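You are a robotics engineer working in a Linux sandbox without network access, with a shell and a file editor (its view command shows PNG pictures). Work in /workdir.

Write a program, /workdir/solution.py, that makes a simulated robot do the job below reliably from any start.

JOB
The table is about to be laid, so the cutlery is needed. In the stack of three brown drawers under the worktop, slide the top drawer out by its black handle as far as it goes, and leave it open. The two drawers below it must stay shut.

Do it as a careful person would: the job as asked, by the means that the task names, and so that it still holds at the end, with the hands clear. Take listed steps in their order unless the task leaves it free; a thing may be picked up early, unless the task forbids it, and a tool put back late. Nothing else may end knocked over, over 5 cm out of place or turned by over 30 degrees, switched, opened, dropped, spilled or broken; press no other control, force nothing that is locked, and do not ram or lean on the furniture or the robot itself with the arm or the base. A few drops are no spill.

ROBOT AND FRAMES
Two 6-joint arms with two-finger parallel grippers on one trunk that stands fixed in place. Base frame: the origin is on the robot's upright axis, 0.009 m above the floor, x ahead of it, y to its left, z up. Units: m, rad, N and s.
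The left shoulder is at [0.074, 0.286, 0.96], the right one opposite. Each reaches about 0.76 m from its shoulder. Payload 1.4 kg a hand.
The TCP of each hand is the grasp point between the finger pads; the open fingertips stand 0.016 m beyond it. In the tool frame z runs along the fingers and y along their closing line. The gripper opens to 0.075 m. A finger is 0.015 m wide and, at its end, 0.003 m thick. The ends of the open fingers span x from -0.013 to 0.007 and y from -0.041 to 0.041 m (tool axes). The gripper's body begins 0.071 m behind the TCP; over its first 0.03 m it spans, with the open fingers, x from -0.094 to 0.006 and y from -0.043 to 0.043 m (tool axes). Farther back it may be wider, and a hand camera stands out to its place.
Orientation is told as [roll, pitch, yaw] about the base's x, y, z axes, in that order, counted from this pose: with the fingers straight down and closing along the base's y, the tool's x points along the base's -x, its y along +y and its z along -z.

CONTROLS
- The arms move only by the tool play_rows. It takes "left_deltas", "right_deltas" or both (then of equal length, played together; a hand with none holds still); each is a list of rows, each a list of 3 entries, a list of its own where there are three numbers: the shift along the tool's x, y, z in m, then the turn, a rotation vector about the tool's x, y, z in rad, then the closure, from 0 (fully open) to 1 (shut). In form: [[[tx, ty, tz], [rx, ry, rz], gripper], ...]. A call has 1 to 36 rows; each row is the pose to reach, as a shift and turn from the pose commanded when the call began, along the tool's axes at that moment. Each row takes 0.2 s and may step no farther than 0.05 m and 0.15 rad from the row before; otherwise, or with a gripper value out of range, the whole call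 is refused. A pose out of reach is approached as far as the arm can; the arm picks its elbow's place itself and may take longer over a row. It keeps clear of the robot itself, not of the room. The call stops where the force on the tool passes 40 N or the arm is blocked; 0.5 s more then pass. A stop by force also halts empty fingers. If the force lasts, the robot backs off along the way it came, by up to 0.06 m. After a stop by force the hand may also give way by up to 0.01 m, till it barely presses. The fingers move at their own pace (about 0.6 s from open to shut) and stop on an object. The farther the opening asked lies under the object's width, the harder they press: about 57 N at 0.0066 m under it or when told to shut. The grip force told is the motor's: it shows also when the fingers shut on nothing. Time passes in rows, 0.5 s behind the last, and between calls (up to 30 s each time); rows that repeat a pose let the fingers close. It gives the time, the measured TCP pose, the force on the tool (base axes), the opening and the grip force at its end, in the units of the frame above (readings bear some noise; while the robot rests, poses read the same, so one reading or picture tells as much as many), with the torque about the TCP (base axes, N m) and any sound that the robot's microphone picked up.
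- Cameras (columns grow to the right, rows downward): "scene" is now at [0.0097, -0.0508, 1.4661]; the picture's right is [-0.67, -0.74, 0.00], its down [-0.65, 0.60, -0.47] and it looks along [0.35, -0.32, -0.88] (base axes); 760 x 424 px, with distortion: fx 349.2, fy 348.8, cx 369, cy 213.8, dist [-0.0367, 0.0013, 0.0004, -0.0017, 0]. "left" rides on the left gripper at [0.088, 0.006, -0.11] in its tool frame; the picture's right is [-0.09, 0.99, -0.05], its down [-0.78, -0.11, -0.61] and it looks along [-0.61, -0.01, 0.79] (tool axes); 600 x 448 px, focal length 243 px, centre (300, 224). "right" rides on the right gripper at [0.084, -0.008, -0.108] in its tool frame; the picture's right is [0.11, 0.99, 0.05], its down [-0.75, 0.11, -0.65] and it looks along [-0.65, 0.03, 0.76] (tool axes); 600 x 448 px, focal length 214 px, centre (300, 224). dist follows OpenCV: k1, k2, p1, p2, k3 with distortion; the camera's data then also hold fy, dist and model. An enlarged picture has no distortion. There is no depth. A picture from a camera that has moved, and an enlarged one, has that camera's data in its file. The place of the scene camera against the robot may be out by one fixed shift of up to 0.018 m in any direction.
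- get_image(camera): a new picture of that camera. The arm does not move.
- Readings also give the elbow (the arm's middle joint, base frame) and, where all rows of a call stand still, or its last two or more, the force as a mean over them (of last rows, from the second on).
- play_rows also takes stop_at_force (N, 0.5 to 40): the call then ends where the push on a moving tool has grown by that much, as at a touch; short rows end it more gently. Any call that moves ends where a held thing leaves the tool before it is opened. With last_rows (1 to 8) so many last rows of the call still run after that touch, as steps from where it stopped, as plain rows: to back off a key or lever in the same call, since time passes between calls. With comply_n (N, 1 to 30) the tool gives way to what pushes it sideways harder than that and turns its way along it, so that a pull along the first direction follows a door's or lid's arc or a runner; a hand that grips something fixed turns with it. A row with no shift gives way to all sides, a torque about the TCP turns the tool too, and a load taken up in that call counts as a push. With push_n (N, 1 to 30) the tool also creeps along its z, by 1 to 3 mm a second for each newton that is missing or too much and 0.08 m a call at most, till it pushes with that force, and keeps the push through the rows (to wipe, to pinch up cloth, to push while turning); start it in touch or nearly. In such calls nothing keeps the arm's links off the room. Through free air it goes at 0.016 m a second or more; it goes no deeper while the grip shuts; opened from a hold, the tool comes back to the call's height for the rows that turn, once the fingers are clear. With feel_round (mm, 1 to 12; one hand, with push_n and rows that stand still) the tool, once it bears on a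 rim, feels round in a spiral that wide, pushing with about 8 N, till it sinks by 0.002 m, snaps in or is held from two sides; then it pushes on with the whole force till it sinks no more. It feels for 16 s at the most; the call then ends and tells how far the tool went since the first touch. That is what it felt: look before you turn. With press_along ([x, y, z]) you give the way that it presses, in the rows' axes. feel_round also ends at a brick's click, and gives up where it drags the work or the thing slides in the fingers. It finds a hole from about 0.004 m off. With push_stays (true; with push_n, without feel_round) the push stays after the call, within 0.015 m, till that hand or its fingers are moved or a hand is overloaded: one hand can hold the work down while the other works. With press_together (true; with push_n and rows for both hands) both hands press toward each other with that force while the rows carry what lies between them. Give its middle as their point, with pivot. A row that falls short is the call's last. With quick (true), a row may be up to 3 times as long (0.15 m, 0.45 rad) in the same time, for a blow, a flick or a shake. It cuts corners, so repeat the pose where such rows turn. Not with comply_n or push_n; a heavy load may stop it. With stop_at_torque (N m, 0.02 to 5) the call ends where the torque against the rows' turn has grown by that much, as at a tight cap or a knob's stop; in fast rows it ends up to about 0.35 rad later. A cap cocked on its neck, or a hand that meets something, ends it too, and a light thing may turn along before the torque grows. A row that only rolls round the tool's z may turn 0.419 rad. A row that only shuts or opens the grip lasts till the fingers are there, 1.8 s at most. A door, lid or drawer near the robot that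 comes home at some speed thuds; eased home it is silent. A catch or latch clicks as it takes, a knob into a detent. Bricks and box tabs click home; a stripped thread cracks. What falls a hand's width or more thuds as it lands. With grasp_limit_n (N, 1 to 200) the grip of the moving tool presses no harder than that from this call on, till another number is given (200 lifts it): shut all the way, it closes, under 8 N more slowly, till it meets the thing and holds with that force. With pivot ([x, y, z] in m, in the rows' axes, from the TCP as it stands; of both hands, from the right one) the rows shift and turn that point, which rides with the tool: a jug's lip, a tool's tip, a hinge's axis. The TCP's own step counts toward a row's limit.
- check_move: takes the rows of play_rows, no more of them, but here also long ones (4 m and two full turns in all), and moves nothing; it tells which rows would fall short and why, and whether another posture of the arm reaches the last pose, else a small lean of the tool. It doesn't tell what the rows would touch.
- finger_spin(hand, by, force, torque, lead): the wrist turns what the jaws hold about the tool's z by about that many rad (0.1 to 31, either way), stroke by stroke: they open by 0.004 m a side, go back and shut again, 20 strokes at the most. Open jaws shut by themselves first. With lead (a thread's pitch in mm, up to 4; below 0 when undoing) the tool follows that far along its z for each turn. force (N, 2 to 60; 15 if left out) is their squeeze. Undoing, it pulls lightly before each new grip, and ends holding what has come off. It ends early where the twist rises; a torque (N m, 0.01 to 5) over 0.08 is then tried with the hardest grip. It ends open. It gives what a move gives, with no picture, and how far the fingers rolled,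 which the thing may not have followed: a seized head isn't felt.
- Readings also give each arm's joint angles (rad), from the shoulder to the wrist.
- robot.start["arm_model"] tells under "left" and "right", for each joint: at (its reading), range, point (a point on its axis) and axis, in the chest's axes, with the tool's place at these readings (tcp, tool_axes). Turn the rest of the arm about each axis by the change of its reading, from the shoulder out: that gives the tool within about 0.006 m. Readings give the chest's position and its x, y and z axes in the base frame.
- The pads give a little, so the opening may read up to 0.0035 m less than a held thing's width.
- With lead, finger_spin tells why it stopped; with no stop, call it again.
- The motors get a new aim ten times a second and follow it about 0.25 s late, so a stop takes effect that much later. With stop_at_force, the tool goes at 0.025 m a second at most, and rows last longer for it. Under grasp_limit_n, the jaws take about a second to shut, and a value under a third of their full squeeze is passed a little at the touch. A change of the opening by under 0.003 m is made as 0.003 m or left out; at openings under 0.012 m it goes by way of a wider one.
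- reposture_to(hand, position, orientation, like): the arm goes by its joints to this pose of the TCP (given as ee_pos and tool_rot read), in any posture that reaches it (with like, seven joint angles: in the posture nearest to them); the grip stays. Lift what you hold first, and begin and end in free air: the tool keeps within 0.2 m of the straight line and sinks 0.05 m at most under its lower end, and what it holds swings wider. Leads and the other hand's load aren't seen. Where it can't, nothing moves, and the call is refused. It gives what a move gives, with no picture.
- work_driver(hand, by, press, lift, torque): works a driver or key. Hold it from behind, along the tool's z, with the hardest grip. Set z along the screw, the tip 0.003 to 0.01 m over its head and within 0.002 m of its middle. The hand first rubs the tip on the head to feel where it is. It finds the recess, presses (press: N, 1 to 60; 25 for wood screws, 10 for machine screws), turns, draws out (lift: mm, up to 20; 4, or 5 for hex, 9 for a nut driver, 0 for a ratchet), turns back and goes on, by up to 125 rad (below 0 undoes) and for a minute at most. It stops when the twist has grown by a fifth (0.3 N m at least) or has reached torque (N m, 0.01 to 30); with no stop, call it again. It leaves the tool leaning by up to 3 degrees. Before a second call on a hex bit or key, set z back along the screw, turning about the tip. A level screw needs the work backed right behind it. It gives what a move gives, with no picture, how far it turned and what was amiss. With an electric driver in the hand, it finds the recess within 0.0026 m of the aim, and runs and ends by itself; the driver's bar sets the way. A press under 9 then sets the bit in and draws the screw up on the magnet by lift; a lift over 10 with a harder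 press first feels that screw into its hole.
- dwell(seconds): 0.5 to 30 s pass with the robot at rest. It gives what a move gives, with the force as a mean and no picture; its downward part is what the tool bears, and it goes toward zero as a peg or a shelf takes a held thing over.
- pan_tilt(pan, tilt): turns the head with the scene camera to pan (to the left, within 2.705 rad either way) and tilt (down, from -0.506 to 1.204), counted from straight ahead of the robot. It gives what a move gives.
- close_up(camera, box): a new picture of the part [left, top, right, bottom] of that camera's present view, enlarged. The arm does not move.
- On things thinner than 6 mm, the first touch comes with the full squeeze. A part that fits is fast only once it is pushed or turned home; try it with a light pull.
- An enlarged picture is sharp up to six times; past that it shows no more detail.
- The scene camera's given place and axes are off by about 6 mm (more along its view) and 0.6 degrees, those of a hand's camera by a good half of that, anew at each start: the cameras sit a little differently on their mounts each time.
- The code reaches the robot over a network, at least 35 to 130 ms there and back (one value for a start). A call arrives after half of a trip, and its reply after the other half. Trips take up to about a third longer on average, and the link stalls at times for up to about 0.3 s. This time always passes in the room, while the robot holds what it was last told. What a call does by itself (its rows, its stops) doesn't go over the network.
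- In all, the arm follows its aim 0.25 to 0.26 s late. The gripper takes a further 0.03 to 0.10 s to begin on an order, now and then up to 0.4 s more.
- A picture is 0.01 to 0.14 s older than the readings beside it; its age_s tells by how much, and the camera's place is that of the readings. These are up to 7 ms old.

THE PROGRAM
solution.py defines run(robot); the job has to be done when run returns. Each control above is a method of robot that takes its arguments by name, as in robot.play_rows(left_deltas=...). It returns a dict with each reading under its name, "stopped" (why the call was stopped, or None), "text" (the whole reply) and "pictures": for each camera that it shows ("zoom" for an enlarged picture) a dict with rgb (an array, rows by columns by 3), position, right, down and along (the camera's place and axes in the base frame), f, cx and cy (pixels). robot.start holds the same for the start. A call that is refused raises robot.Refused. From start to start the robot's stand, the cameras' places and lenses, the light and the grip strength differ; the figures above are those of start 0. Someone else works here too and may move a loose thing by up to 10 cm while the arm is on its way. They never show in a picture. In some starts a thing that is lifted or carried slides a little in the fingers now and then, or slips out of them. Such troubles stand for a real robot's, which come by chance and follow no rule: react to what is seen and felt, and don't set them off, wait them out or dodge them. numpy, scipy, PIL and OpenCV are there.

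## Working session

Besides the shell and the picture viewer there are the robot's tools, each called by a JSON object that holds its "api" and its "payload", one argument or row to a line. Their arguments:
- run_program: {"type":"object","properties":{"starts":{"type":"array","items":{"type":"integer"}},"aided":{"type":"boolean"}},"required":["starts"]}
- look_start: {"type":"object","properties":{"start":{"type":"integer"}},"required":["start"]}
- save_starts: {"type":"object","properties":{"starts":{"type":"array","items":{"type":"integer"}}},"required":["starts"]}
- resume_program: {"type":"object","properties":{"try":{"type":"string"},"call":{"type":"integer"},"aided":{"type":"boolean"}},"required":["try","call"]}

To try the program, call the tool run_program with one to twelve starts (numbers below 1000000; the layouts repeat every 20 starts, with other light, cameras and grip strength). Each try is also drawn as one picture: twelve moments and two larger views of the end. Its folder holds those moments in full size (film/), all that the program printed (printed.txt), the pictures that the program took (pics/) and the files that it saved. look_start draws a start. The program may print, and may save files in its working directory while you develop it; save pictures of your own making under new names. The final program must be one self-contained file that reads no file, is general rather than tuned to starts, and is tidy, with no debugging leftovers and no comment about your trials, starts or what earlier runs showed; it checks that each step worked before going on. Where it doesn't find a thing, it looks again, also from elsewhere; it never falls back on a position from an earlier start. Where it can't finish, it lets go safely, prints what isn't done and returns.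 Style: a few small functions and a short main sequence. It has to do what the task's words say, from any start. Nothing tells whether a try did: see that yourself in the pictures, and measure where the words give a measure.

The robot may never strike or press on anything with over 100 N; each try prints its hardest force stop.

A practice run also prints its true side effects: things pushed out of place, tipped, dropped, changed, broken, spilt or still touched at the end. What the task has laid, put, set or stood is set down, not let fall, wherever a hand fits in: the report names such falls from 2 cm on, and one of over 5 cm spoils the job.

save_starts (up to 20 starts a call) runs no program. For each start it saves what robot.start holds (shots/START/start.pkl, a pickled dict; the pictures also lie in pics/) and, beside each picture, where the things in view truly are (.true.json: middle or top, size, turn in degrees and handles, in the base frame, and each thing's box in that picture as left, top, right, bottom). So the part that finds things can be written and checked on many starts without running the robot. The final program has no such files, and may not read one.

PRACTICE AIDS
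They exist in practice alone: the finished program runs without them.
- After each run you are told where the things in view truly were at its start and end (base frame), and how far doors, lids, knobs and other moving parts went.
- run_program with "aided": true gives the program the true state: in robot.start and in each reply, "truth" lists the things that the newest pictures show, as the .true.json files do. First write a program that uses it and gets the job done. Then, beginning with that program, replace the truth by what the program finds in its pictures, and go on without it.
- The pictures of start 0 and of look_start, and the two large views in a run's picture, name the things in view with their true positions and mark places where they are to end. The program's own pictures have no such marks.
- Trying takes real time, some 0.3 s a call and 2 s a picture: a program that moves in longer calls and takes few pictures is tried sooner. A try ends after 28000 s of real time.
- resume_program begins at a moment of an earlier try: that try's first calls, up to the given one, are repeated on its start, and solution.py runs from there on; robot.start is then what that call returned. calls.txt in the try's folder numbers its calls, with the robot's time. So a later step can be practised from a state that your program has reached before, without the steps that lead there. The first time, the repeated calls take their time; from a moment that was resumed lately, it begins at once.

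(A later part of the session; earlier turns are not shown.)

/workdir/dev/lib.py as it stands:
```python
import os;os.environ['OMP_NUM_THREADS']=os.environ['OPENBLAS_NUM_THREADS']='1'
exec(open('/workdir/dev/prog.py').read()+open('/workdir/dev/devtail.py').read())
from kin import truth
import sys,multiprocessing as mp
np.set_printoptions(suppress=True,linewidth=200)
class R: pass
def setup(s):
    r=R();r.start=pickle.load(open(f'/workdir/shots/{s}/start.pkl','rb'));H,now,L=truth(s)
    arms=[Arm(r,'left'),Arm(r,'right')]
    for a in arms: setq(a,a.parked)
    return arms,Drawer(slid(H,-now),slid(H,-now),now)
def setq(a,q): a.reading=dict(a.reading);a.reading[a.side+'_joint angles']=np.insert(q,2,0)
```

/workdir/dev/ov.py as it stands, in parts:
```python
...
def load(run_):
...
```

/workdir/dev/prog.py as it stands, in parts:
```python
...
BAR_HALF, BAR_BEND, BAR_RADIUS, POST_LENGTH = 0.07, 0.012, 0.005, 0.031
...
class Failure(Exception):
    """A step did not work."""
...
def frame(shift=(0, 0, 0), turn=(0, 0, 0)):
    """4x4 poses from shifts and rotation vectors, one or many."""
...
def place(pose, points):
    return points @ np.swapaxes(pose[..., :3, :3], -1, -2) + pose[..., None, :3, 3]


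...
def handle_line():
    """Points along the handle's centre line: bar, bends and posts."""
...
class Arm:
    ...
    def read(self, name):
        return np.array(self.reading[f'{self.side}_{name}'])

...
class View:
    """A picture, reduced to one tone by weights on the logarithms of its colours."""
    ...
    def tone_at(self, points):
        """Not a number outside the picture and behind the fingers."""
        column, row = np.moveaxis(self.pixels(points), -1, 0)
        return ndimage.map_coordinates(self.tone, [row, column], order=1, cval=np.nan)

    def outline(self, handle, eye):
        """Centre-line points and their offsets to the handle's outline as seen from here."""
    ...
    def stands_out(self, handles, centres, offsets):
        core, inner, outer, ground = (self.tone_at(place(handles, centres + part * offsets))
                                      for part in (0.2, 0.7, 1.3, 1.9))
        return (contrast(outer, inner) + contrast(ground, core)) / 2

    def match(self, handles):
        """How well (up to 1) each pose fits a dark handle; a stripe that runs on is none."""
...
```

```bash
cd /workdir && cat -n dev/prog.py
```

```text
     1	"""Pull the top drawer of the stack out to its stop by its handle, and leave it open.
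     2	
     3	The head camera finds the handle, a hand camera measures it from close by, and the
     4	arm that reaches best pulls. Where one arm cannot go all the way, the other takes over.
     5	"""
     6	import itertools
     7	from collections import namedtuple
     8	from dataclasses import dataclass, replace
     9	
    10	import cv2
    11	import numpy as np
    12	from scipy import ndimage
    13	from scipy.spatial.transform import Rotation
    14	
    15	# The furniture, in the handle's frame: the origin in the middle of the top handle's
    16	# bar, x the way the drawer opens, y along the bar, z up. A box is given by two corners.
    17	BAR_HALF, BAR_BEND, BAR_RADIUS, POST_LENGTH = 0.07, 0.012, 0.005, 0.031
    18	LOWER_HANDLES = (-0.18, -0.438)
    19	TRAVEL, NEARLY_OUT = 0.39, 0.355
    20	DRAWER_BOXES = (((-1, -0.31, -0.15), (-0.034, 0.31, 0.03)),         # front and body
    21	                ((-0.005, -0.075, -0.005), (0.005, 0.075, 0.005)))  # handle
    22	CABINET_BOXES = (((-1, -0.33, -1), (-0.034, 2, 0.04)),              # carcass
    23	                 ((-1, -0.075, -1), (0.005, 0.075, -0.17)),         # lower handles
    24	                 ((-1, -0.35, 0.04), (-0.018, 2, 0.08)),            # worktop
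    25	                 ((-1, -0.39, 0.08), (-0.005, 2, 0.12)),            # room for plates
    26	                 ((-1, -0.15, 0.08), (-0.005, 0.22, 0.15)),         # room for bowls
    27	                 ((-1, -0.36, 0.08), (-0.32, 2, 0.34)))             # room for glassware
    28	SEARCH_HEIGHT = 0.83  # where to look for a top drawer; the hand camera measures the height
    29	
    30	# Weights on log red, green and blue.
    31	NEAR_TONE = (2.1, 0.15, -1.75)  # tells brown wood from a black handle, shine or not
    32	FAR_TONE = (1.2, 0.3, -0.5)     # the same where a handle is only a few pixels thick
    33	PALE_TONE = (0, 0, 1)           # tells the worktop from wood
    34	
    35	# The robot.
    36	SHOULDER_PLATE = ((-0.2, -0.42, 0), (0.18, 0.42, 0.895))
    37	JOINTS = [0, 1, 3, 4, 5, 6]
    38	JOINT_MARGINS = np.array([[0.08, 0.08, 0.3, 0.08, 0.08, 0.08], [-0.08] * 6]).T
    39	JOINT_STIFFNESS = np.array([90, 90, 90, 28, 28, 10])  # N m per rad
    40	LEAD = 0.0007  # m per N of pull, to take up the joints' friction and play
    41	HAND_CAMERA, WRIST = np.array([0.087, 0, -0.111]), np.array([-0.044, 0, -0.13])  # tool frame
    42	HEAD_POSES = ((0, 0.85), (-0.5, 0.85), (0.5, 0.85), (0, 0.6), (0, 1.1))
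    43	FULL_WIDTH, READY_WIDTH = 0.075, 0.04
    44	UP = np.array([0.0, 0.0, 1.0])
    45	FORCE_STEP, RUNNING_FORCE, STOP_FORCE, FORCE_LIMIT = 5, 10, 12, 45
    46	ROUNDS = 6
    47	
    48	Plan = namedtuple('Plan', 'score arm grasp stroke')
    49	
    50	
    51	class Failure(Exception):
    52	    """A step did not work."""
    53	
    54	
    55	# ---------------------------------------------------------------- geometry
    56	
    57	def frame(shift=(0, 0, 0), turn=(0, 0, 0)):
    58	    """4x4 poses from shifts and rotation vectors, one or many."""
    59	    shift, turn = np.broadcast_arrays(np.asarray(shift, float), np.asarray(turn, float))
    60	    pose = np.tile(np.eye(4), shift.shape[:-1] + (1, 1))
    61	    turned = Rotation.from_rotvec(turn.reshape(-1, 3).copy()).as_matrix()
    62	    pose[..., :3, :3], pose[..., :3, 3] = turned.reshape(turn.shape + (3,)), shift
    63	    return pose
    64	
    65	
    66	def place(pose, points):
    67	    return points @ np.swapaxes(pose[..., :3, :3], -1, -2) + pose[..., None, :3, 3]
    68	
    69	
    70	def turn_of(pose):
    71	    return Rotation.from_matrix(pose[..., :3, :3]).as_rotvec()
    72	
    73	
    74	def unit(vectors):
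    75	    return vectors / np.linalg.norm(vectors, axis=-1, keepdims=True)
    76	
    77	
    78	def slid(handle, distance):
    79	    """The handle's frame after the drawer has come out by that much more."""
    80	    return handle @ frame(np.multiply.outer(distance, [1, 0, 0]))
    81	
    82	
    83	def backed(tool, distance=0.04):
    84	    """The tool pose drawn back along the fingers."""
    85	    return tool @ frame([0, 0, -distance])
    86	
    87	
    88	def between(start, goal, step):
    89	    """Evenly spaced poses from just after start to goal."""
    90	    delta = np.linalg.inv(start) @ goal
    91	    shift, turn = delta[:3, 3], turn_of(delta)
    92	    count = 1 + int(max(np.linalg.norm(shift) / step, np.linalg.norm(turn) / 0.13))
    93	    part = np.arange(1, count + 1)[:, None] / count
    94	    return list(start @ frame(part * shift, part * turn))
    95	
    96	
    97	def box_distance(points, box):
    98	    outside = np.maximum(box[0] - points, points - box[1])
    99	    return np.linalg.norm(np.maximum(outside, 0), axis=-1) + np.minimum(outside.max(-1), 0)
   100	
   101	
   102	def handle_line():
   103	    """Points along the handle's centre line: bar, bends and posts."""
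   104	    angle, straight = np.linspace(0, np.pi / 2, 10), BAR_HALF - BAR_BEND
   105	    half = np.vstack([np.linspace([0, 0, 0], [0, straight, 0], 25),
   106	                      BAR_BEND * np.c_[np.cos(angle) - 1, np.sin(angle), 0 * angle] + [0, straight, 0],
   107	                      np.linspace([-BAR_BEND, BAR_HALF, 0], [-POST_LENGTH, BAR_HALF, 0], 10)])
   108	    return np.vstack([half * [1, -1, 1], half])
   109	
   110	
   111	def hand_spheres():
   112	    """Rows of x, y, z and radius in the tool frame: each finger's side, camera and motor."""
   113	    tip, root = READY_WIDTH / 2 + 0.003, READY_WIDTH / 2 + 0.02
   114	    side = np.vstack([np.linspace([0.005, tip, 0.016, 0], [0.005, root, -0.065, 0], 6),
   115	                      np.linspace([-0.011, tip, 0.016, 0], [-0.085, root, -0.065, 0], 6),
   116	                      np.linspace([0.006, 0.045, -0.071, 0], [-0.094, 0.045, -0.071, 0], 4),
   117	                      np.linspace([0.006, 0.045, -0.101, 0], [-0.094, 0.045, -0.101, 0], 4)])
   118	    return np.vstack([side, side * [1, -1, 1, 1], [*HAND_CAMERA, 0.022], [*WRIST, 0.035]])
   119	
   120	
   121	@dataclass
   122	class Drawer:
   123	    sighted: np.ndarray  # the handle's frame with the drawer shut, by the head camera
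   124	    shut: np.ndarray     # the same by the latest measurement
   125	    opening: float
   126	
   127	    @property
   128	    def handle(self):
   129	        return slid(self.shut, self.opening)
   130	
   131	    def gap(self, centres, radii, stroke):
   132	        """Least distance of each set of spheres from the furniture, after a further stroke."""
   133	        local = place(np.linalg.inv(self.shut), centres)
   134	        on_drawer = local - np.multiply.outer(self.opening + stroke, [[1, 0, 0]])
   135	        gaps = ([box_distance(local, box) for box in CABINET_BOXES]
   136	                + [box_distance(on_drawer, box) for box in DRAWER_BOXES])
   137	        return (np.min(gaps, axis=0) - radii).min(-1)
   138	
   139	
   140	# ---------------------------------------------------------------- the arms
   141	
   142	class Arm:
   143	    """One arm: its kinematics, its latest readings and its moves."""
   144	
   145	    def __init__(self, robot, side):
   146	        self.robot, self.side, self.reading = robot, side, robot.start
   147	        model, chest = robot.start['arm_model'][side], np.array(robot.start['chest position'])
   148	        self.zero, limits, self.axes, points = (
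   149	            np.array(model[key], float)[JOINTS] for key in ('at', 'range', 'axis', 'point'))
   150	        self.low, self.high = (limits + JOINT_MARGINS).T
   151	        self.points = points + chest
   152	        self.tool = frame(model['tcp'] + chest, turn_of(np.array(model['tool_axes']).T))
   153	        outward = np.sign(self.points[0, 1] * self.axes[0, 2])
   154	        self.parked = np.array([0.8 * outward, -0.1, 1.78, 1.42, 1.57, 0.4 * outward])
   155	        self.aim, self.width = self.pose, READY_WIDTH
   156	
   157	    def read(self, name):
   158	        return np.array(self.reading[f'{self.side}_{name}'])
   159	
   160	    @property
   161	    def joints(self):
   162	        return self.read('joint angles')[JOINTS]
   163	
   164	    @property
   165	    def pose(self):
   166	        turn = Rotation.from_euler('xyz', self.read('tool_rot')).as_rotvec()
   167	        return frame(self.read('ee_pos'), turn) @ np.diag([-1, 1, -1, 1])
   168	
   169	    def forward(self, postures):
   170	        """Tool poses, joint places and joint axes for rows of joint angles."""
   171	        pose, points, axes = np.eye(4), [], []
   172	        for point, axis, angles in zip(self.points, self.axes, (postures - self.zero).T):
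   173	            pose = pose @ frame(point, np.outer(angles, axis)) @ frame(-point)
   174	            points.append(pose[:, :3, :3] @ point + pose[:, :3, 3])
   175	            axes.append(pose[:, :3, :3] @ axis)
   176	        return pose @ self.tool, np.stack(points, 1), np.stack(axes, 1)
   177	
   178	    def inverse(self, goals):
   179	        """Elbow-up postures for the goals, and by how much each misses its goal."""
   180	        postures = np.tile([0, 0.6, 1.4, 0.3, 1.57, 0], (len(goals), 1))
   181	        for _ in range(30):
   182	            pose, points, axes = self.forward(postures)
   183	            error = np.c_[(goals - pose)[:, :3, 3], 0.2 * turn_of(goals @ np.linalg.inv(pose))]
   184	            rates = np.concatenate([np.cross(axes, pose[:, None, :3, 3] - points), 0.2 * axes], 2)
   185	            step = np.linalg.solve(rates @ rates.transpose(0, 2, 1) + 1e-4 * np.eye(6),
   186	                                   rates @ error[..., None])[..., 0]
   187	            step /= np.maximum(1, np.abs(step).max(1, keepdims=True) / 0.3)
   188	            postures = np.clip(postures + step, self.low, self.high)
   189	        return postures, np.linalg.norm(error, axis=1)
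   190	
   191	    def flex(self, postures, direction):
   192	        """How far the joints, and the tool, give way for each newton along the direction."""
   193	        pose, points, axes = self.forward(postures)
   194	        levers = np.cross(axes, pose[:, None, :3, 3] - points) @ direction
   195	        return levers / JOINT_STIFFNESS, (levers ** 2 / JOINT_STIFFNESS).sum(1) + LEAD
   196	
   197	    def gaps(self, postures, drawer, stroke=0.0):
   198	        """Room that the hand, and the links behind it, have in each posture."""
   199	        pose, points, _ = self.forward(postures)
   200	        shoulder, elbow, wrist, swivel = points[:, 1:5].swapaxes(0, 1)
   201	        hub = place(pose, np.array([[-0.044, 0, -0.167]]))[:, 0]
   202	        links = np.concatenate([np.linspace(shoulder, elbow, 6)[2:], np.linspace(elbow, wrist, 7),
   203	                                np.linspace(hub, 2 * swivel - hub, 3)]).swapaxes(0, 1)
   204	        spheres = hand_spheres()
   205	        hand, radii = place(pose, spheres[:, :3]), spheres[:, 3]
   206	        to_plate = np.c_[box_distance(links, SHOULDER_PLATE) - 0.04, box_distance(hand, SHOULDER_PLATE) - radii]
   207	        return drawer.gap(hand, radii, stroke), np.minimum(drawer.gap(links, 0.04, stroke), to_plate.min(1))
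   208	
   209	    def play(self, poses):
   210	        """Take the aim through the poses; give the reason if the robot stopped on the way."""
   211	        for first in range(0, len(poses), 36):
   212	            part = poses[first:first + 36]
   213	            rows = [[delta[:3, 3].tolist(), turn_of(delta).tolist(), 1 - self.width / FULL_WIDTH]
   214	                    for delta in np.linalg.inv(self.aim) @ part]
   215	            self.reading = self.robot.play_rows(**{f'{self.side}_deltas': rows})
   216	            self.aim = self.pose if self.reading['stopped'] else part[-1]
   217	            if self.reading['stopped']:
   218	                break
   219	        return self.reading['stopped']
   220	
   221	    def move(self, *goals, step=0.02):
   222	        """Go straight from goal to goal through free air, making up for the arm's sag."""
   223	        self.aim = self.pose
   224	        legs = zip((self.aim,) + goals, goals)
   225	        if self.play([pose for start, goal in legs for pose in between(start, goal, step)]):
   226	            raise Failure(f'the {self.side} arm met something on its way')
   227	
   228	    def swing(self, postures):
   229	        self.move(*self.forward(postures)[0], step=0.045)
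   230	
   231	    def strain(self, pose, direction, force):
   232	        """Aim so that the soft joints exert this force when the tool is at the pose."""
   233	        posture = self.inverse(frame([force * LEAD * direction]) @ pose)[0]
   234	        wound = np.clip(posture + force * self.flex(posture, direction)[0], self.low, self.high)
   235	        return self.play(between(self.aim, self.forward(wound)[0][0], 0.012))
   236	
   237	    def grip(self, width):
   238	        self.width = width
   239	        self.play([self.aim] * 4)
   240	
   241	
   242	# ---------------------------------------------------------------- seeing
   243	
   244	class View:
   245	    """A picture, reduced to one tone by weights on the logarithms of its colours."""
   246	
   247	    def __init__(self, picture, tool=None, weights=NEAR_TONE):
   248	        self.tool = np.eye(4) if tool is None else tool
   249	        self.position = np.array(picture['position'])
   250	        lens = np.array([[picture['f'], 0, picture['cx']],
   251	                         [0, picture.get('fy', picture['f']), picture['cy']], [0, 0, 1]])
   252	        self.matrix = lens @ np.array([picture['right'], picture['down'], picture['along']])
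   253	        rgb = np.float32(picture['rgb'])
   254	        if 'dist' in picture:
   255	            rgb = cv2.undistort(rgb, lens, np.array(picture['dist'], float))
   256	        logs = np.log(cv2.GaussianBlur(rgb, (0, 0), max(0.7, picture['f'] / 1000)) + 8)
   257	        self.tone = logs @ np.float32(weights)
   258	        if tool is not None:
   259	            for finger in np.split(hand_spheres()[:-2, :3], 2):
   260	                hull = cv2.convexHull(np.int32(self.pixels(place(tool, finger))))
   261	                cv2.fillConvexPoly(self.tone, hull, np.nan)
   262	
   263	    def pixels(self, points):
   264	        seen = (points - self.position) @ self.matrix.T
   265	        return seen[..., :2] / np.maximum(seen[..., 2:], 0.01)
   266	
   267	    def tone_at(self, points):
   268	        """Not a number outside the picture and behind the fingers."""
   269	        column, row = np.moveaxis(self.pixels(points), -1, 0)
   270	        return ndimage.map_coordinates(self.tone, [row, column], order=1, cval=np.nan)
   271	
   272	    def outline(self, handle, eye):
   273	        """Centre-line points and their offsets to the handle's outline as seen from here."""
   274	        line = handle_line()
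< truncated lines 276-343 >
...(tone, cell):
   343	    """Match with a handle at each cell of a plan view whose first axis is the drawer's."""
   344	    def rod(axis, length):
   345	        sides = [contrast(np.roll(tone, way * round(0.01 / cell), axis), tone) for way in (-1, 1)]
   346	        return ndimage.uniform_filter1d(np.min(sides, 0), round(length / cell) | 1, 1 - axis)
   347	
   348	    def at_ends(plan, x, y):
   349	        return np.array([np.roll(plan, (-round(x / cell), end * round(y / cell)), (0, 1)) for end in (-1, 1)])
   350	
   351	    posts = at_ends(ndimage.maximum_filter1d(rod(1, 0.015), 3, 1), -0.017, BAR_HALF)
   352	    runs_on = np.maximum(at_ends(rod(0, 0.04), 0, BAR_HALF + 0.035), 0)
   353	    return 0.6 * rod(0, 0.12) + 0.4 * posts.mean(0) - 0.5 * runs_on.mean(0)
   354	
   355	
   356	def stack_candidates(picture, cell=0.0035):
   357	    """(match, top handle, opening) of places like three handles in a column under a light worktop."""
   358	    view, pale = View(picture, weights=FAR_TONE), View(picture, weights=PALE_TONE)
   359	    steps = np.arange(-0.65, 0.65, cell)
   360	    grid = np.stack(np.meshgrid(steps, steps, [0], indexing='ij'), -1)[:, :, 0]
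   361	    for yaw in np.radians(np.arange(60, 301, 3)):
   362	        plane = frame([0.6, 0, SEARCH_HEIGHT], [0, 0, yaw])
   363	        points = place(plane, grid)
   364	        top, middle, bottom = (handle_map(view.tone_at(points + z * UP), cell) for z in (0, *LOWER_HANDLES))
   365	        level = pale.tone_at(points + 0.045 * UP)
   366	        edge = contrast(np.roll(level, round(0.038 / cell), 0) - 0.4, level)
   367	        cabinet = (0.6 * ndimage.uniform_filter(edge, (3, round(0.55 / cell)))
   368	                   + 0.4 * ndimage.maximum_filter(middle, 3) + 0.6 * ndimage.maximum_filter(bottom, 5))
   369	        for row, column in zip(*np.unravel_index(np.argsort(top, axis=None)[-30:], top.shape)):
   370	            behind = cabinet[row::-1, column][:round(TRAVEL / cell) + 5]
   371	            yield top[row, column] + behind.max(), plane @ frame(grid[row, column]), cell * behind.argmax()
   372	
   373	
   374	def find_drawer(robot, picture):
   375	    """Find the stack and check its top handle in an enlarged picture."""
   376	    match, handle, opening = max(stack_candidates(picture), key=lambda found: found[0])
   377	    note('stack', match * 100, handle[:3, 3] * 1000, opening * 1000)  # DEV
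   378	    if match < 1.3:
   379	        raise Failure('the stack of drawers is not in view')
   380	    handle = fit_handle([zoom_on(robot, picture, handle)], handle, (0.02, 0.02, 0.005), 0.15)
   381	    return Drawer(slid(handle, -opening), slid(handle, -opening), opening)
   382	
   383	
   384	def measure_opening(robot, picture, shut):
   385	    """How far the head camera sees the handle out from its shut place."""
   386	    view = zoom_on(robot, picture, slid(shut, [0, TRAVEL]))
   387	    handle = fit_handle([view], slid(shut, TRAVEL / 2), (TRAVEL / 2 + 0.04, 0.025, 0), 0.03)
   388	    return (np.linalg.inv(shut) @ handle)[0, 3]
   389	
   390	
   391	def look_round(robot, search, *known):
   392	    """Turn the head from pose to pose until the search succeeds."""
   393	    for pan, tilt in HEAD_POSES:
   394	        robot.pan_tilt(pan=pan, tilt=tilt)
   395	        try:
   396	            return search(robot, picture_of(robot, 'scene'), *known)
   397	        except Failure as reason:
   398	            print(f'Looking again: {reason}.')
   399	    raise Failure('the top handle was not found')
   400	
   401	
   402	# ---------------------------------------------------------------- planning
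   403	
   404	def grasp_choices():
   405	    """Tool poses on the bar and on its bends, in the handle's frame."""
   406	    inset = BAR_BEND * (1 - np.sqrt(0.5))
   407	    spots = [(0, y, 0, skew) for y in (-0.025, 0, 0.025) for skew in range(-40, 41, 10)]
   408	    spots += [(-inset, end * (BAR_HALF - 1.5 * inset), end * 45, skew)
   409	              for end in (-1, 1) for skew in range(-20, 21, 5)]
   410	    facing = frame(turn=turn_of(np.array([[0, 0, -1], [1, 0, 0], [0, -1, 0]])))
   411	    return np.array([frame([x, y, 0], Rotation.from_euler('ZYZ', [bend, -dip, skew], degrees=True).as_rotvec())
   412	                     @ facing @ frame(turn=[0, 0, roll])
   413	                     for (x, y, bend, skew), dip, roll in itertools.product(spots, (0, 10, 20, 30, 40), (0, np.pi))
   414	                     if dip <= 20 or not bend])
   415	
   416	
   417	def alike(grasp, others):
   418	    return np.array([np.linalg.norm((grasp - other)[:3, :3]) < 0.42 for other in others], bool)
   419	
   420	
   421	def look_poses(grasp):
   422	    """A high and a low pose clear of the drawer, turned so that the camera sees the whole handle."""
   423	    poses = []
   424	    for height in (0.1, 0.02):
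   425	        pose = frame([0.04, 0, height]) @ backed(grasp, 0.05)
   426	        rays = place(np.linalg.inv(pose), handle_line()) - HAND_CAMERA
   427	        turn = np.maximum(np.arctan2(rays[..., 0], rays[..., 2]).max(-1) + 0.12, 0)
   428	        poses.append(pose @ frame(WRIST, np.multiply.outer(turn, [0, 1, 0])) @ frame(-WRIST))
   429	    return poses
   430	
   431	
   432	def ease(arm, drawer, poses, stroke=0.0, miss_allowed=0.001):
   433	    """How well the arm takes poses given in the handle's frame; minus infinity where it cannot."""
   434	    postures, miss = arm.inverse(slid(drawer.handle, stroke) @ poses)
   435	    hand_gap, link_gap = arm.gaps(postures, drawer, stroke)
   436	    slack = np.minimum(postures - arm.low, arm.high - postures).min(1)
   437	    softness = arm.flex(postures, drawer.shut[:3, 0])[1]
   438	    score = (150 * np.minimum(hand_gap, 0.012) + 40 * np.minimum(link_gap, 0.05)
   439	             + 5 * np.minimum(slack, 0.3) - 300 * softness)
   440	    return np.where((miss < miss_allowed) & (hand_gap > 0.005) & (link_gap > 0.012), score, -np.inf)
   441	
   442	
   443	def plans(arm, drawer, grasps):
   444	    """A plan for each grasp that the arm can take, pull some way and let go of."""
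   445	    entry = [ease(arm, drawer, grasps)] + [ease(arm, drawer, look, 0, 0.04) for look in look_poses(grasps)]
   446	    grasps = grasps[np.isfinite(entry).all(0)]
   447	    if not len(grasps):
   448	        return
   449	    strokes = np.linspace(0, max(TRAVEL - drawer.opening, 0) + 0.03, 22)
   450	    held, along = np.repeat(grasps, len(strokes), 0), np.tile(strokes, len(grasps))
   451	    scores = np.minimum(ease(arm, drawer, held, along), ease(arm, drawer, backed(held), along, 0.005))
   452	    for grasp, row in zip(grasps, scores.reshape(len(grasps), -1)):
   453	        count = np.cumprod(np.isfinite(row)).sum()
   454	        if count > 1:
   455	            awkward = 2 * grasp[1, 2] ** 2 + 2 * (grasp[2, 2] + 0.3) ** 2 + 8 * abs(grasp[1, 3])
   456	            score = count / 2 + 3 * (count == len(strokes)) + row[:count].min() - awkward
   457	            yield Plan(score, arm, grasp, strokes[count - 1])
   458	
   459	
   460	def best_plan(arms, drawer, grasps, doubt=0.0, failed=()):
   461	    """The best plan; failing any, one that works if the drawer is nearer by up to the doubt."""
   462	    for nearer in np.arange(0, doubt + 0.001, 0.01):
   463	        supposed = replace(drawer, shut=frame([-nearer, 0, 0]) @ drawer.shut)
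   464	        found = [plan for arm in arms for plan in plans(arm, supposed, grasps)]
   465	        if found:
   466	            return max(found, key=lambda plan: plan.score - 3 * alike(plan.grasp, failed).sum())
   467	    raise Failure('the handle is out of reach')
   468	
   469	
   470	def route(arm, goal, drawer):
   471	    """Postures by which the arm swings to the goal, bowed out to clear the furniture."""
   472	    path = np.linspace(arm.joints, goal, 6 + int(np.linalg.norm(goal - arm.joints) / 0.11))
   473	    bows = np.sin(np.outer(np.linspace(0, np.pi, len(path)), [1, 2, 3])) / [1, 2, 4]
   474	    random = np.random.default_rng(0)
   475	    for spread in np.geomspace(0.4, 0.05, 16):
   476	        sizes = random.normal(size=(100, 3, 6)) * np.linspace(0, spread, 100)[:, None, None]
   477	        paths = np.clip(path + bows @ sizes, arm.low, arm.high)
   478	        gaps = np.minimum(*arm.gaps(paths.reshape(-1, 6), drawer)).reshape(len(paths), -1)
   479	        lengths = np.linalg.norm(np.gradient(paths, axis=1), axis=2)
   480	        best = np.argmin((lengths * (1 + np.exp((0.05 - gaps) / 0.012))).sum(1))
   481	        path, gap = paths[best], gaps[best]
   482	    note('route', gap[[0, -1]] * 1000, gap.min() * 1000, 'len', lengths[best].sum(), np.linalg.norm(goal - arm.joints))  # DEV
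   483	    if gap.min() < min(0.005, gap[[0, -1]].min() - 0.003):
   484	        raise Failure(f'the {arm.side} arm has no clear way')
   485	    return path[1:]
   486	
   487	
   488	# ---------------------------------------------------------------- the job
   489	
   490	def line_up(plan, drawer):
   491	    """Measure the handle with the hand camera and stop just short of it; give the revised plan."""
   492	    arm, views = plan.arm, []
   493	
   494	    def look():
   495	        views.append(View(picture_of(arm.robot, arm.side), arm.pose))
   496	
   497	    def locate(shut, shift_range):
   498	        handle = fit_handle(views, slid(shut, drawer.opening), shift_range, tilt_range=0.1)
   499	        drawer.shut = slid(handle, -drawer.opening)
   500	
   501	    for posture in arm.inverse(drawer.handle @ look_poses(plan.grasp))[0]:
   502	        arm.swing(route(arm, posture, drawer))
   503	        look()
   504	    locate(drawer.sighted, 0.04)
   505	    grasps = grasp_choices()
   506	    plan = best_plan([arm], drawer, grasps[alike(plan.grasp, grasps)])
   507	    note_plan(plan)  # DEV
   508	    arm.move(drawer.handle @ backed(plan.grasp), step=0.012)
   509	    look()
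   510	    locate(drawer.shut, 0.015)
   511	    return plan
   512	
   513	
   514	def check_hold(arm):
   515	    if not 0.005 < arm.read('grip_width') < 0.022:
   516	        raise Failure('the handle is not between the fingers')
   517	
   518	
   519	def take_handle(arm, goal):
   520	    arm.move(backed(goal, 0.03))
   521	    for _ in range(3):
   522	        arm.move(goal, step=0.008)
   523	        miss = np.linalg.norm((arm.pose - goal)[:3, 3])
   524	        if miss < 0.003:
   525	            break
   526	    note('at', (np.linalg.inv(goal) @ arm.pose)[:3, 3] * 1000)  # DEV
   527	    if miss > 0.01:
   528	        raise Failure('the hand did not get to the handle')
   529	    arm.grip(0)
   530	    note('closed', (np.linalg.inv(goal) @ arm.pose)[:3, 3] * 1000, arm.read('grip_width') * 1000)  # DEV
   531	    snap(arm)  # DEV
   532	    check_hold(arm)
   533	
   534	
   535	def pull(plan, drawer):
   536	    """Pull as far as the plan goes; tell whether the drawer's stop was felt.
   537	
   538	    While the drawer runs, the hand goes on in strokes. At the start, where it sticks
   539	    and near its end, the hand instead pulls a little harder each time.
   540	    """
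   541	    arm, axis, hand = plan.arm, drawer.shut[:3, 0], plan.arm.pose
   542	    end = drawer.opening + plan.stroke
   543	    force, stroke, stalls, running_load = 0.0, 0.0, 0, RUNNING_FORCE
   544	    for _ in range(40):
   545	        force += 0 if stroke else FORCE_STEP
   546	        stopped = arm.strain(frame(stroke * axis) @ hand, axis, force)
   547	        check_hold(arm)
   548	        gain, softness = (arm.pose - hand)[:3, 3] @ axis, arm.flex(arm.joints[None], axis)[1][0]
   549	        hand[:3, 3] = arm.pose[:3, 3]
   550	        drawer.opening += gain
   551	        note('draw', stroke * 1000, force, '>', gain * 1000, drawer.opening * 1000, arm.read('ft_force') @ drawer.shut[:3, :3], 'soft', softness * 1000, 'turn', np.degrees(turn_of(np.linalg.inv(hand) @ arm.pose)), arm.read('grip_width') * 1000, stopped)  # DEV
   552	        force = max(force + (stroke - gain) / softness, 0)
   553	        load = max(force, -arm.read('ft_force') @ axis)
   554	        if gain > 0.6 * (stroke or FORCE_STEP * softness):
   555	            stalls, running_load = 0, max(force, RUNNING_FORCE)
   556	        else:
   557	            stalls += 1
   558	        firm = running_load + STOP_FORCE if drawer.opening > NEARLY_OUT else FORCE_LIMIT
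   559	        if stopped or (stalls >= 2 and load > firm):
   560	            return drawer.opening > TRAVEL / 2 and gain > -0.015
   561	        if end < TRAVEL + 0.02 and drawer.opening > end - 0.012:
   562	            break
   563	        rest = min(end, NEARLY_OUT) - drawer.opening - max(force - RUNNING_FORCE, 0) * softness
   564	        stroke = min(rest, 0.06) if rest > 0.01 and not stalls else 0.0
   565	    return False
   566	
   567	
   568	def withdraw(arm, drawer):
   569	    """Ease off, let go, back away from the handle and park."""
   570	    if arm.width < READY_WIDTH:
   571	        arm.strain(arm.pose, drawer.shut[:3, 0], 0)
   572	        before = arm.pose  # DEV
   573	        note('eased', arm.read('ft_force') @ drawer.shut[:3, :3], arm.reading['stopped'])  # DEV
   574	        arm.grip(READY_WIDTH)
   575	        note('jump', (arm.pose - before)[:3, 3] @ drawer.shut[:3, :3] * 1000)  # DEV
   576	    arm.move(backed(arm.pose), step=0.012)
   577	    arm.swing(route(arm, arm.parked, drawer))
   578	
   579	
   580	def work_round(arms, drawer, failed):
   581	    """One hand takes the handle, pulls and goes back; tell whether it felt the stop."""
   582	    plan = best_plan(arms, drawer, grasp_choices(), 0.04, failed)
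   583	    note_plan(plan)  # DEV
   584	    try:
   585	        plan = line_up(plan, drawer)
   586	        take_handle(plan.arm, drawer.handle @ plan.grasp)
   587	        return pull(plan, drawer)
   588	    except Failure as reason:
   589	        print(f'Starting over: {reason}.')
   590	        failed.append(plan.grasp)
   591	        return False
   592	    finally:
   593	        withdraw(plan.arm, drawer)
   594	
   595	
   596	def run(robot):
   597	    arms, failed = [Arm(robot, 'left'), Arm(robot, 'right')], []
   598	    try:
   599	        for arm in arms:
   600	            arm.swing(np.linspace(arm.joints, arm.parked, 20))
   601	        drawer = look_round(robot, find_drawer)
   602	        for _ in range(ROUNDS):
   603	            at_stop = work_round(arms, drawer, failed)
   604	            drawer.opening = look_round(robot, measure_opening, drawer.sighted)
   605	            if at_stop and drawer.opening > NEARLY_OUT:
   606	                print(f'The top drawer is out as far as it goes, {drawer.opening:.2f} m.')
   607	                return
   608	        print(f'Not done: the top drawer is {drawer.opening:.2f} m out and not known to be at its stop.')
   609	    except (Failure, robot.Refused) as reason:
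   610	        print(f'Not done: the top drawer is not known to be fully out, as {reason}.')
```

```bash
cd /workdir/dev && cat devtail.py tmargin.py data.py brief.py; ls
```

```text
import pickle, time
NOTES = []
def note(*a):
    NOTES.append(' '.join(x if isinstance(x, str) else str(x) if x is None or isinstance(x, dict) else str(np.round(np.array(x, float), 1).tolist()) for x in a))
def desc(g):
    z = g[:3, 2]
    return 'y%.3f yaw%4.0f dip%3.0f cam%2d' % (g[1, 3], np.degrees(np.arctan2(-z[1], -z[0])), np.degrees(np.arccos(min(1, abs(g[2, 1])))), np.sign(g[1, 0]))
def note_plan(p):
    note('plan', p.arm.side, desc(p.grasp), p.stroke * 1000, p.score)
def snap(arm):
    arm.robot.close_up(camera=arm.side, box=[200, 130, 400, 280])
class Spy:
    def __init__(s, robot): s.r = robot; s.start = robot.start; s.Refused = robot.Refused; s.log = [('start', {}, dict(robot.start))]
    def __getattr__(s, name):
        def call(**k):
            r = getattr(s.r, name)(**k); s.log.append((name, k, dict(r)))
            for key, v in r.items():
                if 'reach' in key or 'sound' in key or 'hear' in key: note('!', len(s.log) - 1, key[:24], str(v)[:160])
            return r
        return call
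_run = run
def run(robot):
    spy = Spy(robot)
    try: _run(spy)
    finally:
        note('cpu', time.process_time())
        open('notes.txt', 'w').write('\n'.join(NOTES) + '\n'); pickle.dump(spy.log, open('log.pkl', 'wb'))
from data import *
src=open('prog.py').read();i=src.index('def fit_handle');exec(src[i:src.index('def handle_map')].replace('match < 0.55','False').replace("        best = np.argsort(","        if EX is not None: matches=matches-2*(np.linalg.norm((handles-EX)[:,:3,3],axis=1)<.03)\n        best = np.argsort("))
C=pickle.load(open('cases.pkl','rb'));EX=None
def one(c):
    global EX
    n,k,V,H,t=c;views=[View(*v) for v in V];NOTES.clear();EX=None
    rng=np.random.default_rng(abs(hash(n))%1000)
    if k=='hand':
        h=fit_handle(views,H@frame([-.025,rng.uniform(-.03,.03),.025]),.04,tilt_range=.1);EX=h
        h2=fit_handle(views,H@frame([-.025,0,.025]),.04,tilt_range=.1)
        return f"{n} {float(NOTES[0].split()[-1]):.0f}/{float(NOTES[1].split()[-1]):.0f} {((np.linalg.inv(H)@h)[:3,3]*1000).round().astype(int)}"
    if k=='zoom':
        h=fit_handle(views,H@frame([.005,.005,0],[0,0,.03]),(.02,.02,.005),.15)
        return f"{n} {float(NOTES[0].split()[-1]):.0f} y{np.degrees(turn_of(np.linalg.inv(truth(int(n.split(':')[1])%20)[0])@h)[2]):.1f}"
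    h=fit_handle(views,H@frame([-.15,.01,0]),(.235,.025,0),.03)
    return f"{n} {float(NOTES[0].split()[-1]):.0f} {((np.linalg.inv(H)@h)[:2,3]*1000).round().astype(int)}"
for k in sys.argv[1:]:print(k,re.sub(' +',' ',' | '.join(mp.Pool(2).map(one,[c for c in C if c[1]==k]))))
from lib import *
import re,ast,glob
def parse(l):
    p,d,t=[np.array(ast.literal_eval(x)) for x in re.findall(r'\[.*?\]',l)]
    return frame(p/1000,[0,0,np.radians(float(l.split('yaw ')[1].split()[0]))]),d/1000,np.radians(t)
def cases(run_):
    """(name, kind, [(pic, tool)], handle, tilt)"""
    log=pickle.load(open(f'{run_}/log.pkl','rb'));r=R();r.start=log[0][2];arms={s:Arm(r,s) for s in('left','right')};hand=[];zoom=[]
    for n,k,rep in log:
        if n=='play_rows':
            for a in arms.values():a.reading=rep
        if n=='get_image' and k['camera']!='scene':hand.append((rep['pictures'][k['camera']],arms[k['camera']].pose))
        if n=='close_up' and k['camera']=='scene':zoom.append((rep['pictures']['zoom'],None))
    out=[];name=run_.split('/')[-1].replace('_start',':')
    for l in open(f'{run_}/notes.txt'):
        if l.startswith('fit'):
            H,d,t=parse(l)
            if l[4]=='1':out.append((name,'end' if out else 'zoom',[zoom.pop(0)],H,t))
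            elif l[4]=='2':
                V=[hand.pop(0),hand.pop(0)]
                if name=='010:35':
                    NOTES.clear();fit_handle([View(*v) for v in V],H@frame(-d),.015,tilt_range=.1);print(NOTES);H,d,t=parse(NOTES[0]);return out+[(name,'hand',V,H,t)]
                out.append((name,'hand',V,H,t))
            else:hand.pop(0)
    return out[:5]
if __name__=='__main__':
    C=sum(mp.Pool(2).map(cases,[d for a in sys.argv[1:] for d in sorted(glob.glob(f'/workdir/runs/{a}*'))]),[])
    pickle.dump(C,open('cases.pkl','wb'));print(len(C))
import sys,re,glob,ast
for pat in sys.argv[1:]:
  for d in sorted(glob.glob(f'/workdir/runs/{pat}*'),key=lambda d:int(d.split('start')[1])):
    print('==',d.split('/')[-1]);o=[]
    for l in open(d+'/notes.txt'):
        l=l.strip();w=l.split();A=[[round(v) for v in ast.literal_eval(x)] for x in re.findall(r'\[[-\d., ]*\]',l)];J=lambda a:','.join(map(str,a))
        if w[0]=='stack':o.append(f'S{float(w[1]):.0f} o{w[-1]}')
        elif w[0]=='fit':o.append(f'f{w[1][0]}:{float(w[-1]):.0f}'+(f'({J(A[1])})' if w[1]!='1.0' else ''))
        elif w[0]=='plan':o.append('P['+re.sub(' +','',l[5:].rsplit(' ',2)[0])+f' {float(w[-2]):.0f}]')
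        elif w[0]=='route':o.append(f'r{float(w[3]):.0f}')
        elif w[0] in('at','closed','eased','jump'):o.append(f'{w[0]}({J(A[0])})'+(w[-1] if w[0]=='closed' else ''))
        elif w[0]=='draw':o.append(f'{float(w[5]):.0f}/{float(w[2]):.0f}/{-A[0][0]}'+('' if w[-1]=='None' else ' STOP'))
        elif w[0]!='cpu':o.append(l[:110])
    print(' '.join(o))
brief.py
cases.pkl
core.py
data.py
devtail.py
gapshow.py
hand.py
kin.py
lib.py
m.py
m2.py
m3.py
main_aided.py
ov.py
prog.py
prog_v1.py
search.py
see.py
sheet.py
show.py
snaps.py
stiff.py
t2.py
t3.py
t4.py
t5.py
t6.py
t7.py
t8.py
t9.py
tfit.py
tmargin.py
tplan.py
tsearch.py
tstack.py
vision.py
```

```bash
cd /workdir && sed -n 270,345p dev/prog.py; cat dev/lib.py
```

```text
        return ndimage.map_coordinates(self.tone, [row, column], order=1, cval=np.nan)

    def outline(self, handle, eye):
        """Centre-line points and their offsets to the handle's outline as seen from here."""
        line = handle_line()
        across = unit(np.cross(line - eye, UP))
        angles = np.linspace(0, 2 * np.pi, 24, endpoint=False)[:, None, None]
        offsets = np.cos(angles) * across + np.sin(angles) * np.cross(unit(line - eye), across)
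        centres, offsets = np.tile(line, (len(angles), 1)), BAR_RADIUS * offsets.reshape(-1, 3)
        rays = unit(centres + 1.9 * offsets - eye)
        free = np.linalg.norm(np.cross(rays[:, None], line - eye), axis=-1).min(1) > 1.85 * BAR_RADIUS
        free &= np.isfinite(self.tone_at(place(handle, centres + 1.9 * offsets)))
        if not free.any():
            raise Failure('the handle is out of view')
        spaced = np.unique(np.round(rays[free] * np.linalg.norm(eye) / 0.006), axis=0, return_index=True)[1]
        return centres[free][spaced], offsets[free][spaced]

    def stands_out(self, handles, centres, offsets):
        core, inner, outer, ground = (self.tone_at(place(handles, centres + part * offsets))
                                      for part in (0.2, 0.7, 1.3, 1.9))
        return (contrast(outer, inner) + contrast(ground, core)) / 2

    def match(self, handles):
        """How well (up to 1) each pose fits a dark handle; a stripe that runs on is none."""
        eye = place(np.linalg.inv(handles[0]), self.position[None])[0]
        centres, offsets = self.outline(handles[0], eye)
        sides = np.outer([-1, 1] * 6, BAR_RADIUS * unit(np.cross(eye, [0, 1, 0])))
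        beyond = np.outer(BAR_HALF + np.linspace(0.02, 0.06, 12), [0, 1, 0])
        runs_on = [self.stands_out(handles, end * beyond, sides).mean(-1) for end in (-1, 1)]
        weights = np.where(np.abs(centres[:, 1]) > BAR_HALF - BAR_BEND, 2, 1)
        return (np.average(self.stands_out(handles, centres, offsets), -1, weights)
                - np.maximum(np.max(runs_on, 0) - 0.25, 0))


def contrast(light, dark):
    return np.nan_to_num(np.tanh((light - dark) / 0.3))


def picture_of(robot, camera):
    return robot.get_image(camera=camera)['pictures'][camera]


def zoom_on(robot, picture, handles):
    """An enlarged view of the part of the head's picture that holds the handle in these poses."""
    pixels = View(picture).pixels(place(handles, handle_line())).reshape(-1, 2)
    box = np.clip([pixels.min(0) - 25, pixels.max(0) + 25], 0, picture['rgb'].shape[1::-1])
    if (box[1] - box[0]).min() < 30:
        raise Failure('the handle is out of view')
    return View(robot.close_up(camera='scene', box=box.astype(int).ravel().tolist())['pictures']['zoom'])


def fit_handle(views, guess, shift_range, yaw_range=0.0, tilt_range=0.0):
    """The handle's pose near the guess. The hand may be tilted from its readings."""
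    ranges = np.r_[np.broadcast_to(shift_range, 3), 0, 0, yaw_range, [tilt_range] * 3]
    random = np.random.default_rng(0)
    samples = np.vstack([np.zeros(9), random.uniform(-1, 1, (20000, 9))])
    for spread in np.geomspace(0.15, 0.005, 30):
        shifts, turns, tilts = np.split(samples * ranges, 3, axis=1)
        handles, untilt = guess @ frame(shifts, turns), frame(turn=-tilts)
        matches = np.mean([view.match(view.tool @ untilt @ np.linalg.inv(view.tool) @ handles)
                           for view in views], axis=0)
        best = np.argsort(0.02 * (samples ** 2).sum(1) - matches)[:60]
        handle, match = handles[best[0]], matches[best[0]]
        parent, ahead, behind = samples[random.choice(best, (3, 900))]
        samples = np.vstack([samples[best], parent + spread * random.normal(size=parent.shape)
                             + random.uniform(0, 1, (900, 1)) ** 2 * (ahead - behind)])
    note('fit', len(views), handle[:3, 3] * 1000, 'yaw', np.degrees(turn_of(handle)[2]), 'd', (np.linalg.inv(guess) @ handle)[:3, 3] * 1000, 'tilt', np.degrees(tilts[best[0]]), 'match', match * 100)  # DEV
    if match < 0.55:
        raise Failure('the handle is not seen clearly')
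    return handle


def handle_map(tone, cell):
    """Match with a handle at each cell of a plan view whose first axis is the drawer's."""
    def rod(axis, length):
        sides = [contrast(np.roll(tone, way * round(0.01 / cell), axis), tone) for way in (-1, 1)]
import os;os.environ['OMP_NUM_THREADS']=os.environ['OPENBLAS_NUM_THREADS']='1'
exec(open('/workdir/dev/prog.py').read()+open('/workdir/dev/devtail.py').read())
from kin import truth
import sys,multiprocessing as mp
np.set_printoptions(suppress=True,linewidth=200)
class R: pass
def setup(s):
    r=R();r.start=pickle.load(open(f'/workdir/shots/{s}/start.pkl','rb'));H,now,L=truth(s)
    arms=[Arm(r,'left'),Arm(r,'right')]
    for a in arms: setq(a,a.parked)
    return arms,Drawer(slid(H,-now),slid(H,-now),now)
def setq(a,q): a.reading=dict(a.reading);a.reading[a.side+'_joint angles']=np.insert(q,2,0)
```

```bash
cd /workdir/dev && cat > tshare.py <<'E'
from data import *
C=pickle.load(open('cases.pkl','rb'))
def share(v,H):
    return np.isfinite(v.tone_at(place(H,handle_line()))).mean()
for k in ('hand','zoom','end'):
    o=[]
    for n,kk,V,H,t in C:
        if kk!=k: continue
        vs=[View(*v) for v in V]
        o.append(n+' '+'/'.join('%.0f'%(100*share(v,v.tool@frame(turn=-t)@np.linalg.inv(v.tool)@H)) for v in vs))
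    print(k,' | '.join(o))
E
python3 tshare.py
```

```text
hand 006:0 98/86 | 006:0 100/100 | 006:12 100/100 | 006:12 100/100 | 006:13 100/100 | 006:13 88/74 | 007:1 100/100 | 007:1 100/100 | 007:10 100/100 | 007:12 100/100 | 007:12 100/100 | 007:6 100/100 | 009:1 100/100 | 009:14 100/100 | 009:15 100/100 | 009:17 100/100 | 009:17 100/100 | 009:2 100/100 | 009:9 100/100 | 009:9 100/100 | 010:20 100/93 | 010:23 100/100 | 010:24 84/100 | 010:25 100/100 | 010:27 100/100 | 010:28 100/100 | 010:31 100/100 | 010:32 100/100 | 010:35 77/82 | 010:37 100/100 | 010:38 100/100 | 010:39 100/100
zoom 006:0 100 | 006:12 100 | 006:13 100 | 007:1 100 | 007:10 100 | 007:12 100 | 007:6 100 | 009:1 100 | 009:14 100 | 009:15 100 | 009:17 100 | 009:2 100 | 009:9 100 | 010:20 100 | 010:23 100 | 010:24 100 | 010:25 100 | 010:27 100 | 010:28 100 | 010:31 100 | 010:32 100 | 010:35 100 | 010:37 100 | 010:38 100 | 010:39 100
end 006:0 100 | 006:0 100 | 006:12 100 | 006:13 100 | 006:13 100 | 007:1 100 | 007:1 100 | 007:10 100 | 007:12 100 | 007:12 100 | 007:6 100 | 009:1 100 | 009:14 100 | 009:15 100 | 009:17 100 | 009:17 100 | 009:2 100 | 009:9 100 | 009:9 100 | 010:20 100 | 010:23 100 | 010:24 100 | 010:25 100 | 010:27 100 | 010:28 100 | 010:31 100 | 010:32 100 | 010:37 100 | 010:38 100 | 010:39 100
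```

```bash
cd /workdir/dev && python3 - <<'E'
import re
s=open('prog.py').read()
s=s.replace("""        if not free.any():
            raise Failure('the handle is out of view')
        spaced""","""        spaced""")
s=s.replace('''        """Centre-line points and their offsets to the handle's outline as seen from here."""''','''        """Centre-line points and their offsets to the visible part of the handle's outline."""''')
s=s.replace('''        """How well (up to 1) each pose fits a dark handle; a stripe that runs on is none."""
''','''        """How well (up to 1) each pose fits a dark handle with the first pose's outline.

        A stripe that runs on beyond the bar counts against it, and a glimpse counts little.
        """
''')
s=s.replace("""        return (np.average(self.stands_out(handles, centres, offsets), -1, weights)
""","""        return (self.stands_out(handles, centres, offsets) @ weights / max(weights.sum(), 50)
""")
open('prog.py','w').write(s)
E
cat > tshare.py <<'E'
from data import *
def wsum(v,H):
    eye = place(np.linalg.inv(H), v.position[None])[0]
    c,o=v.outline(H,eye);return np.where(np.abs(c[:, 1]) > BAR_HALF - BAR_BEND, 2, 1).sum()
C=pickle.load(open('cases.pkl','rb'))
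for k in ('hand','zoom','end'):
    o=[]
    for n,kk,V,H,t in C:
        if kk!=k: continue
        vs=[View(*v) for v in V]
        o.append('/'.join('%d'%wsum(v,v.tool@frame(turn=-t)@np.linalg.inv(v.tool)@H) for v in vs))
    print(k,' | '.join(o))
v=vs[0];print(v.match(np.array([H@frame([0,2,0]),H])))
E
python3 tshare.py
```

```text
hand 98/88 | 100/94 | 120/81 | 112/84 | 123/107 | 85/67 | 118/110 | 130/99 | 116/104 | 110/84 | 98/83 | 102/85 | 101/94 | 112/97 | 108/84 | 122/95 | 119/100 | 120/98 | 105/93 | 104/98 | 105/95 | 106/92 | 100/100 | 99/100 | 118/104 | 109/96 | 112/80 | 98/79 | 76/77 | 107/96 | 110/91 | 112/111
zoom 125 | 126 | 122 | 121 | 130 | 125 | 130 | 125 | 130 | 130 | 118 | 125 | 121 | 125 | 133 | 130 | 123 | 130 | 126 | 130 | 131 | 132 | 138 | 112 | 121
end 127 | 138 | 124 | 119 | 119 | 134 | 128 | 118 | 115 | 123 | 125 | 121 | 127 | 122 | 120 | 123 | 132 | 115 | 111 | 135 | 128 | 127 | 135 | 123 | 123 | 125 | 127 | 131 | 119 | 129
[0. 0.]
```

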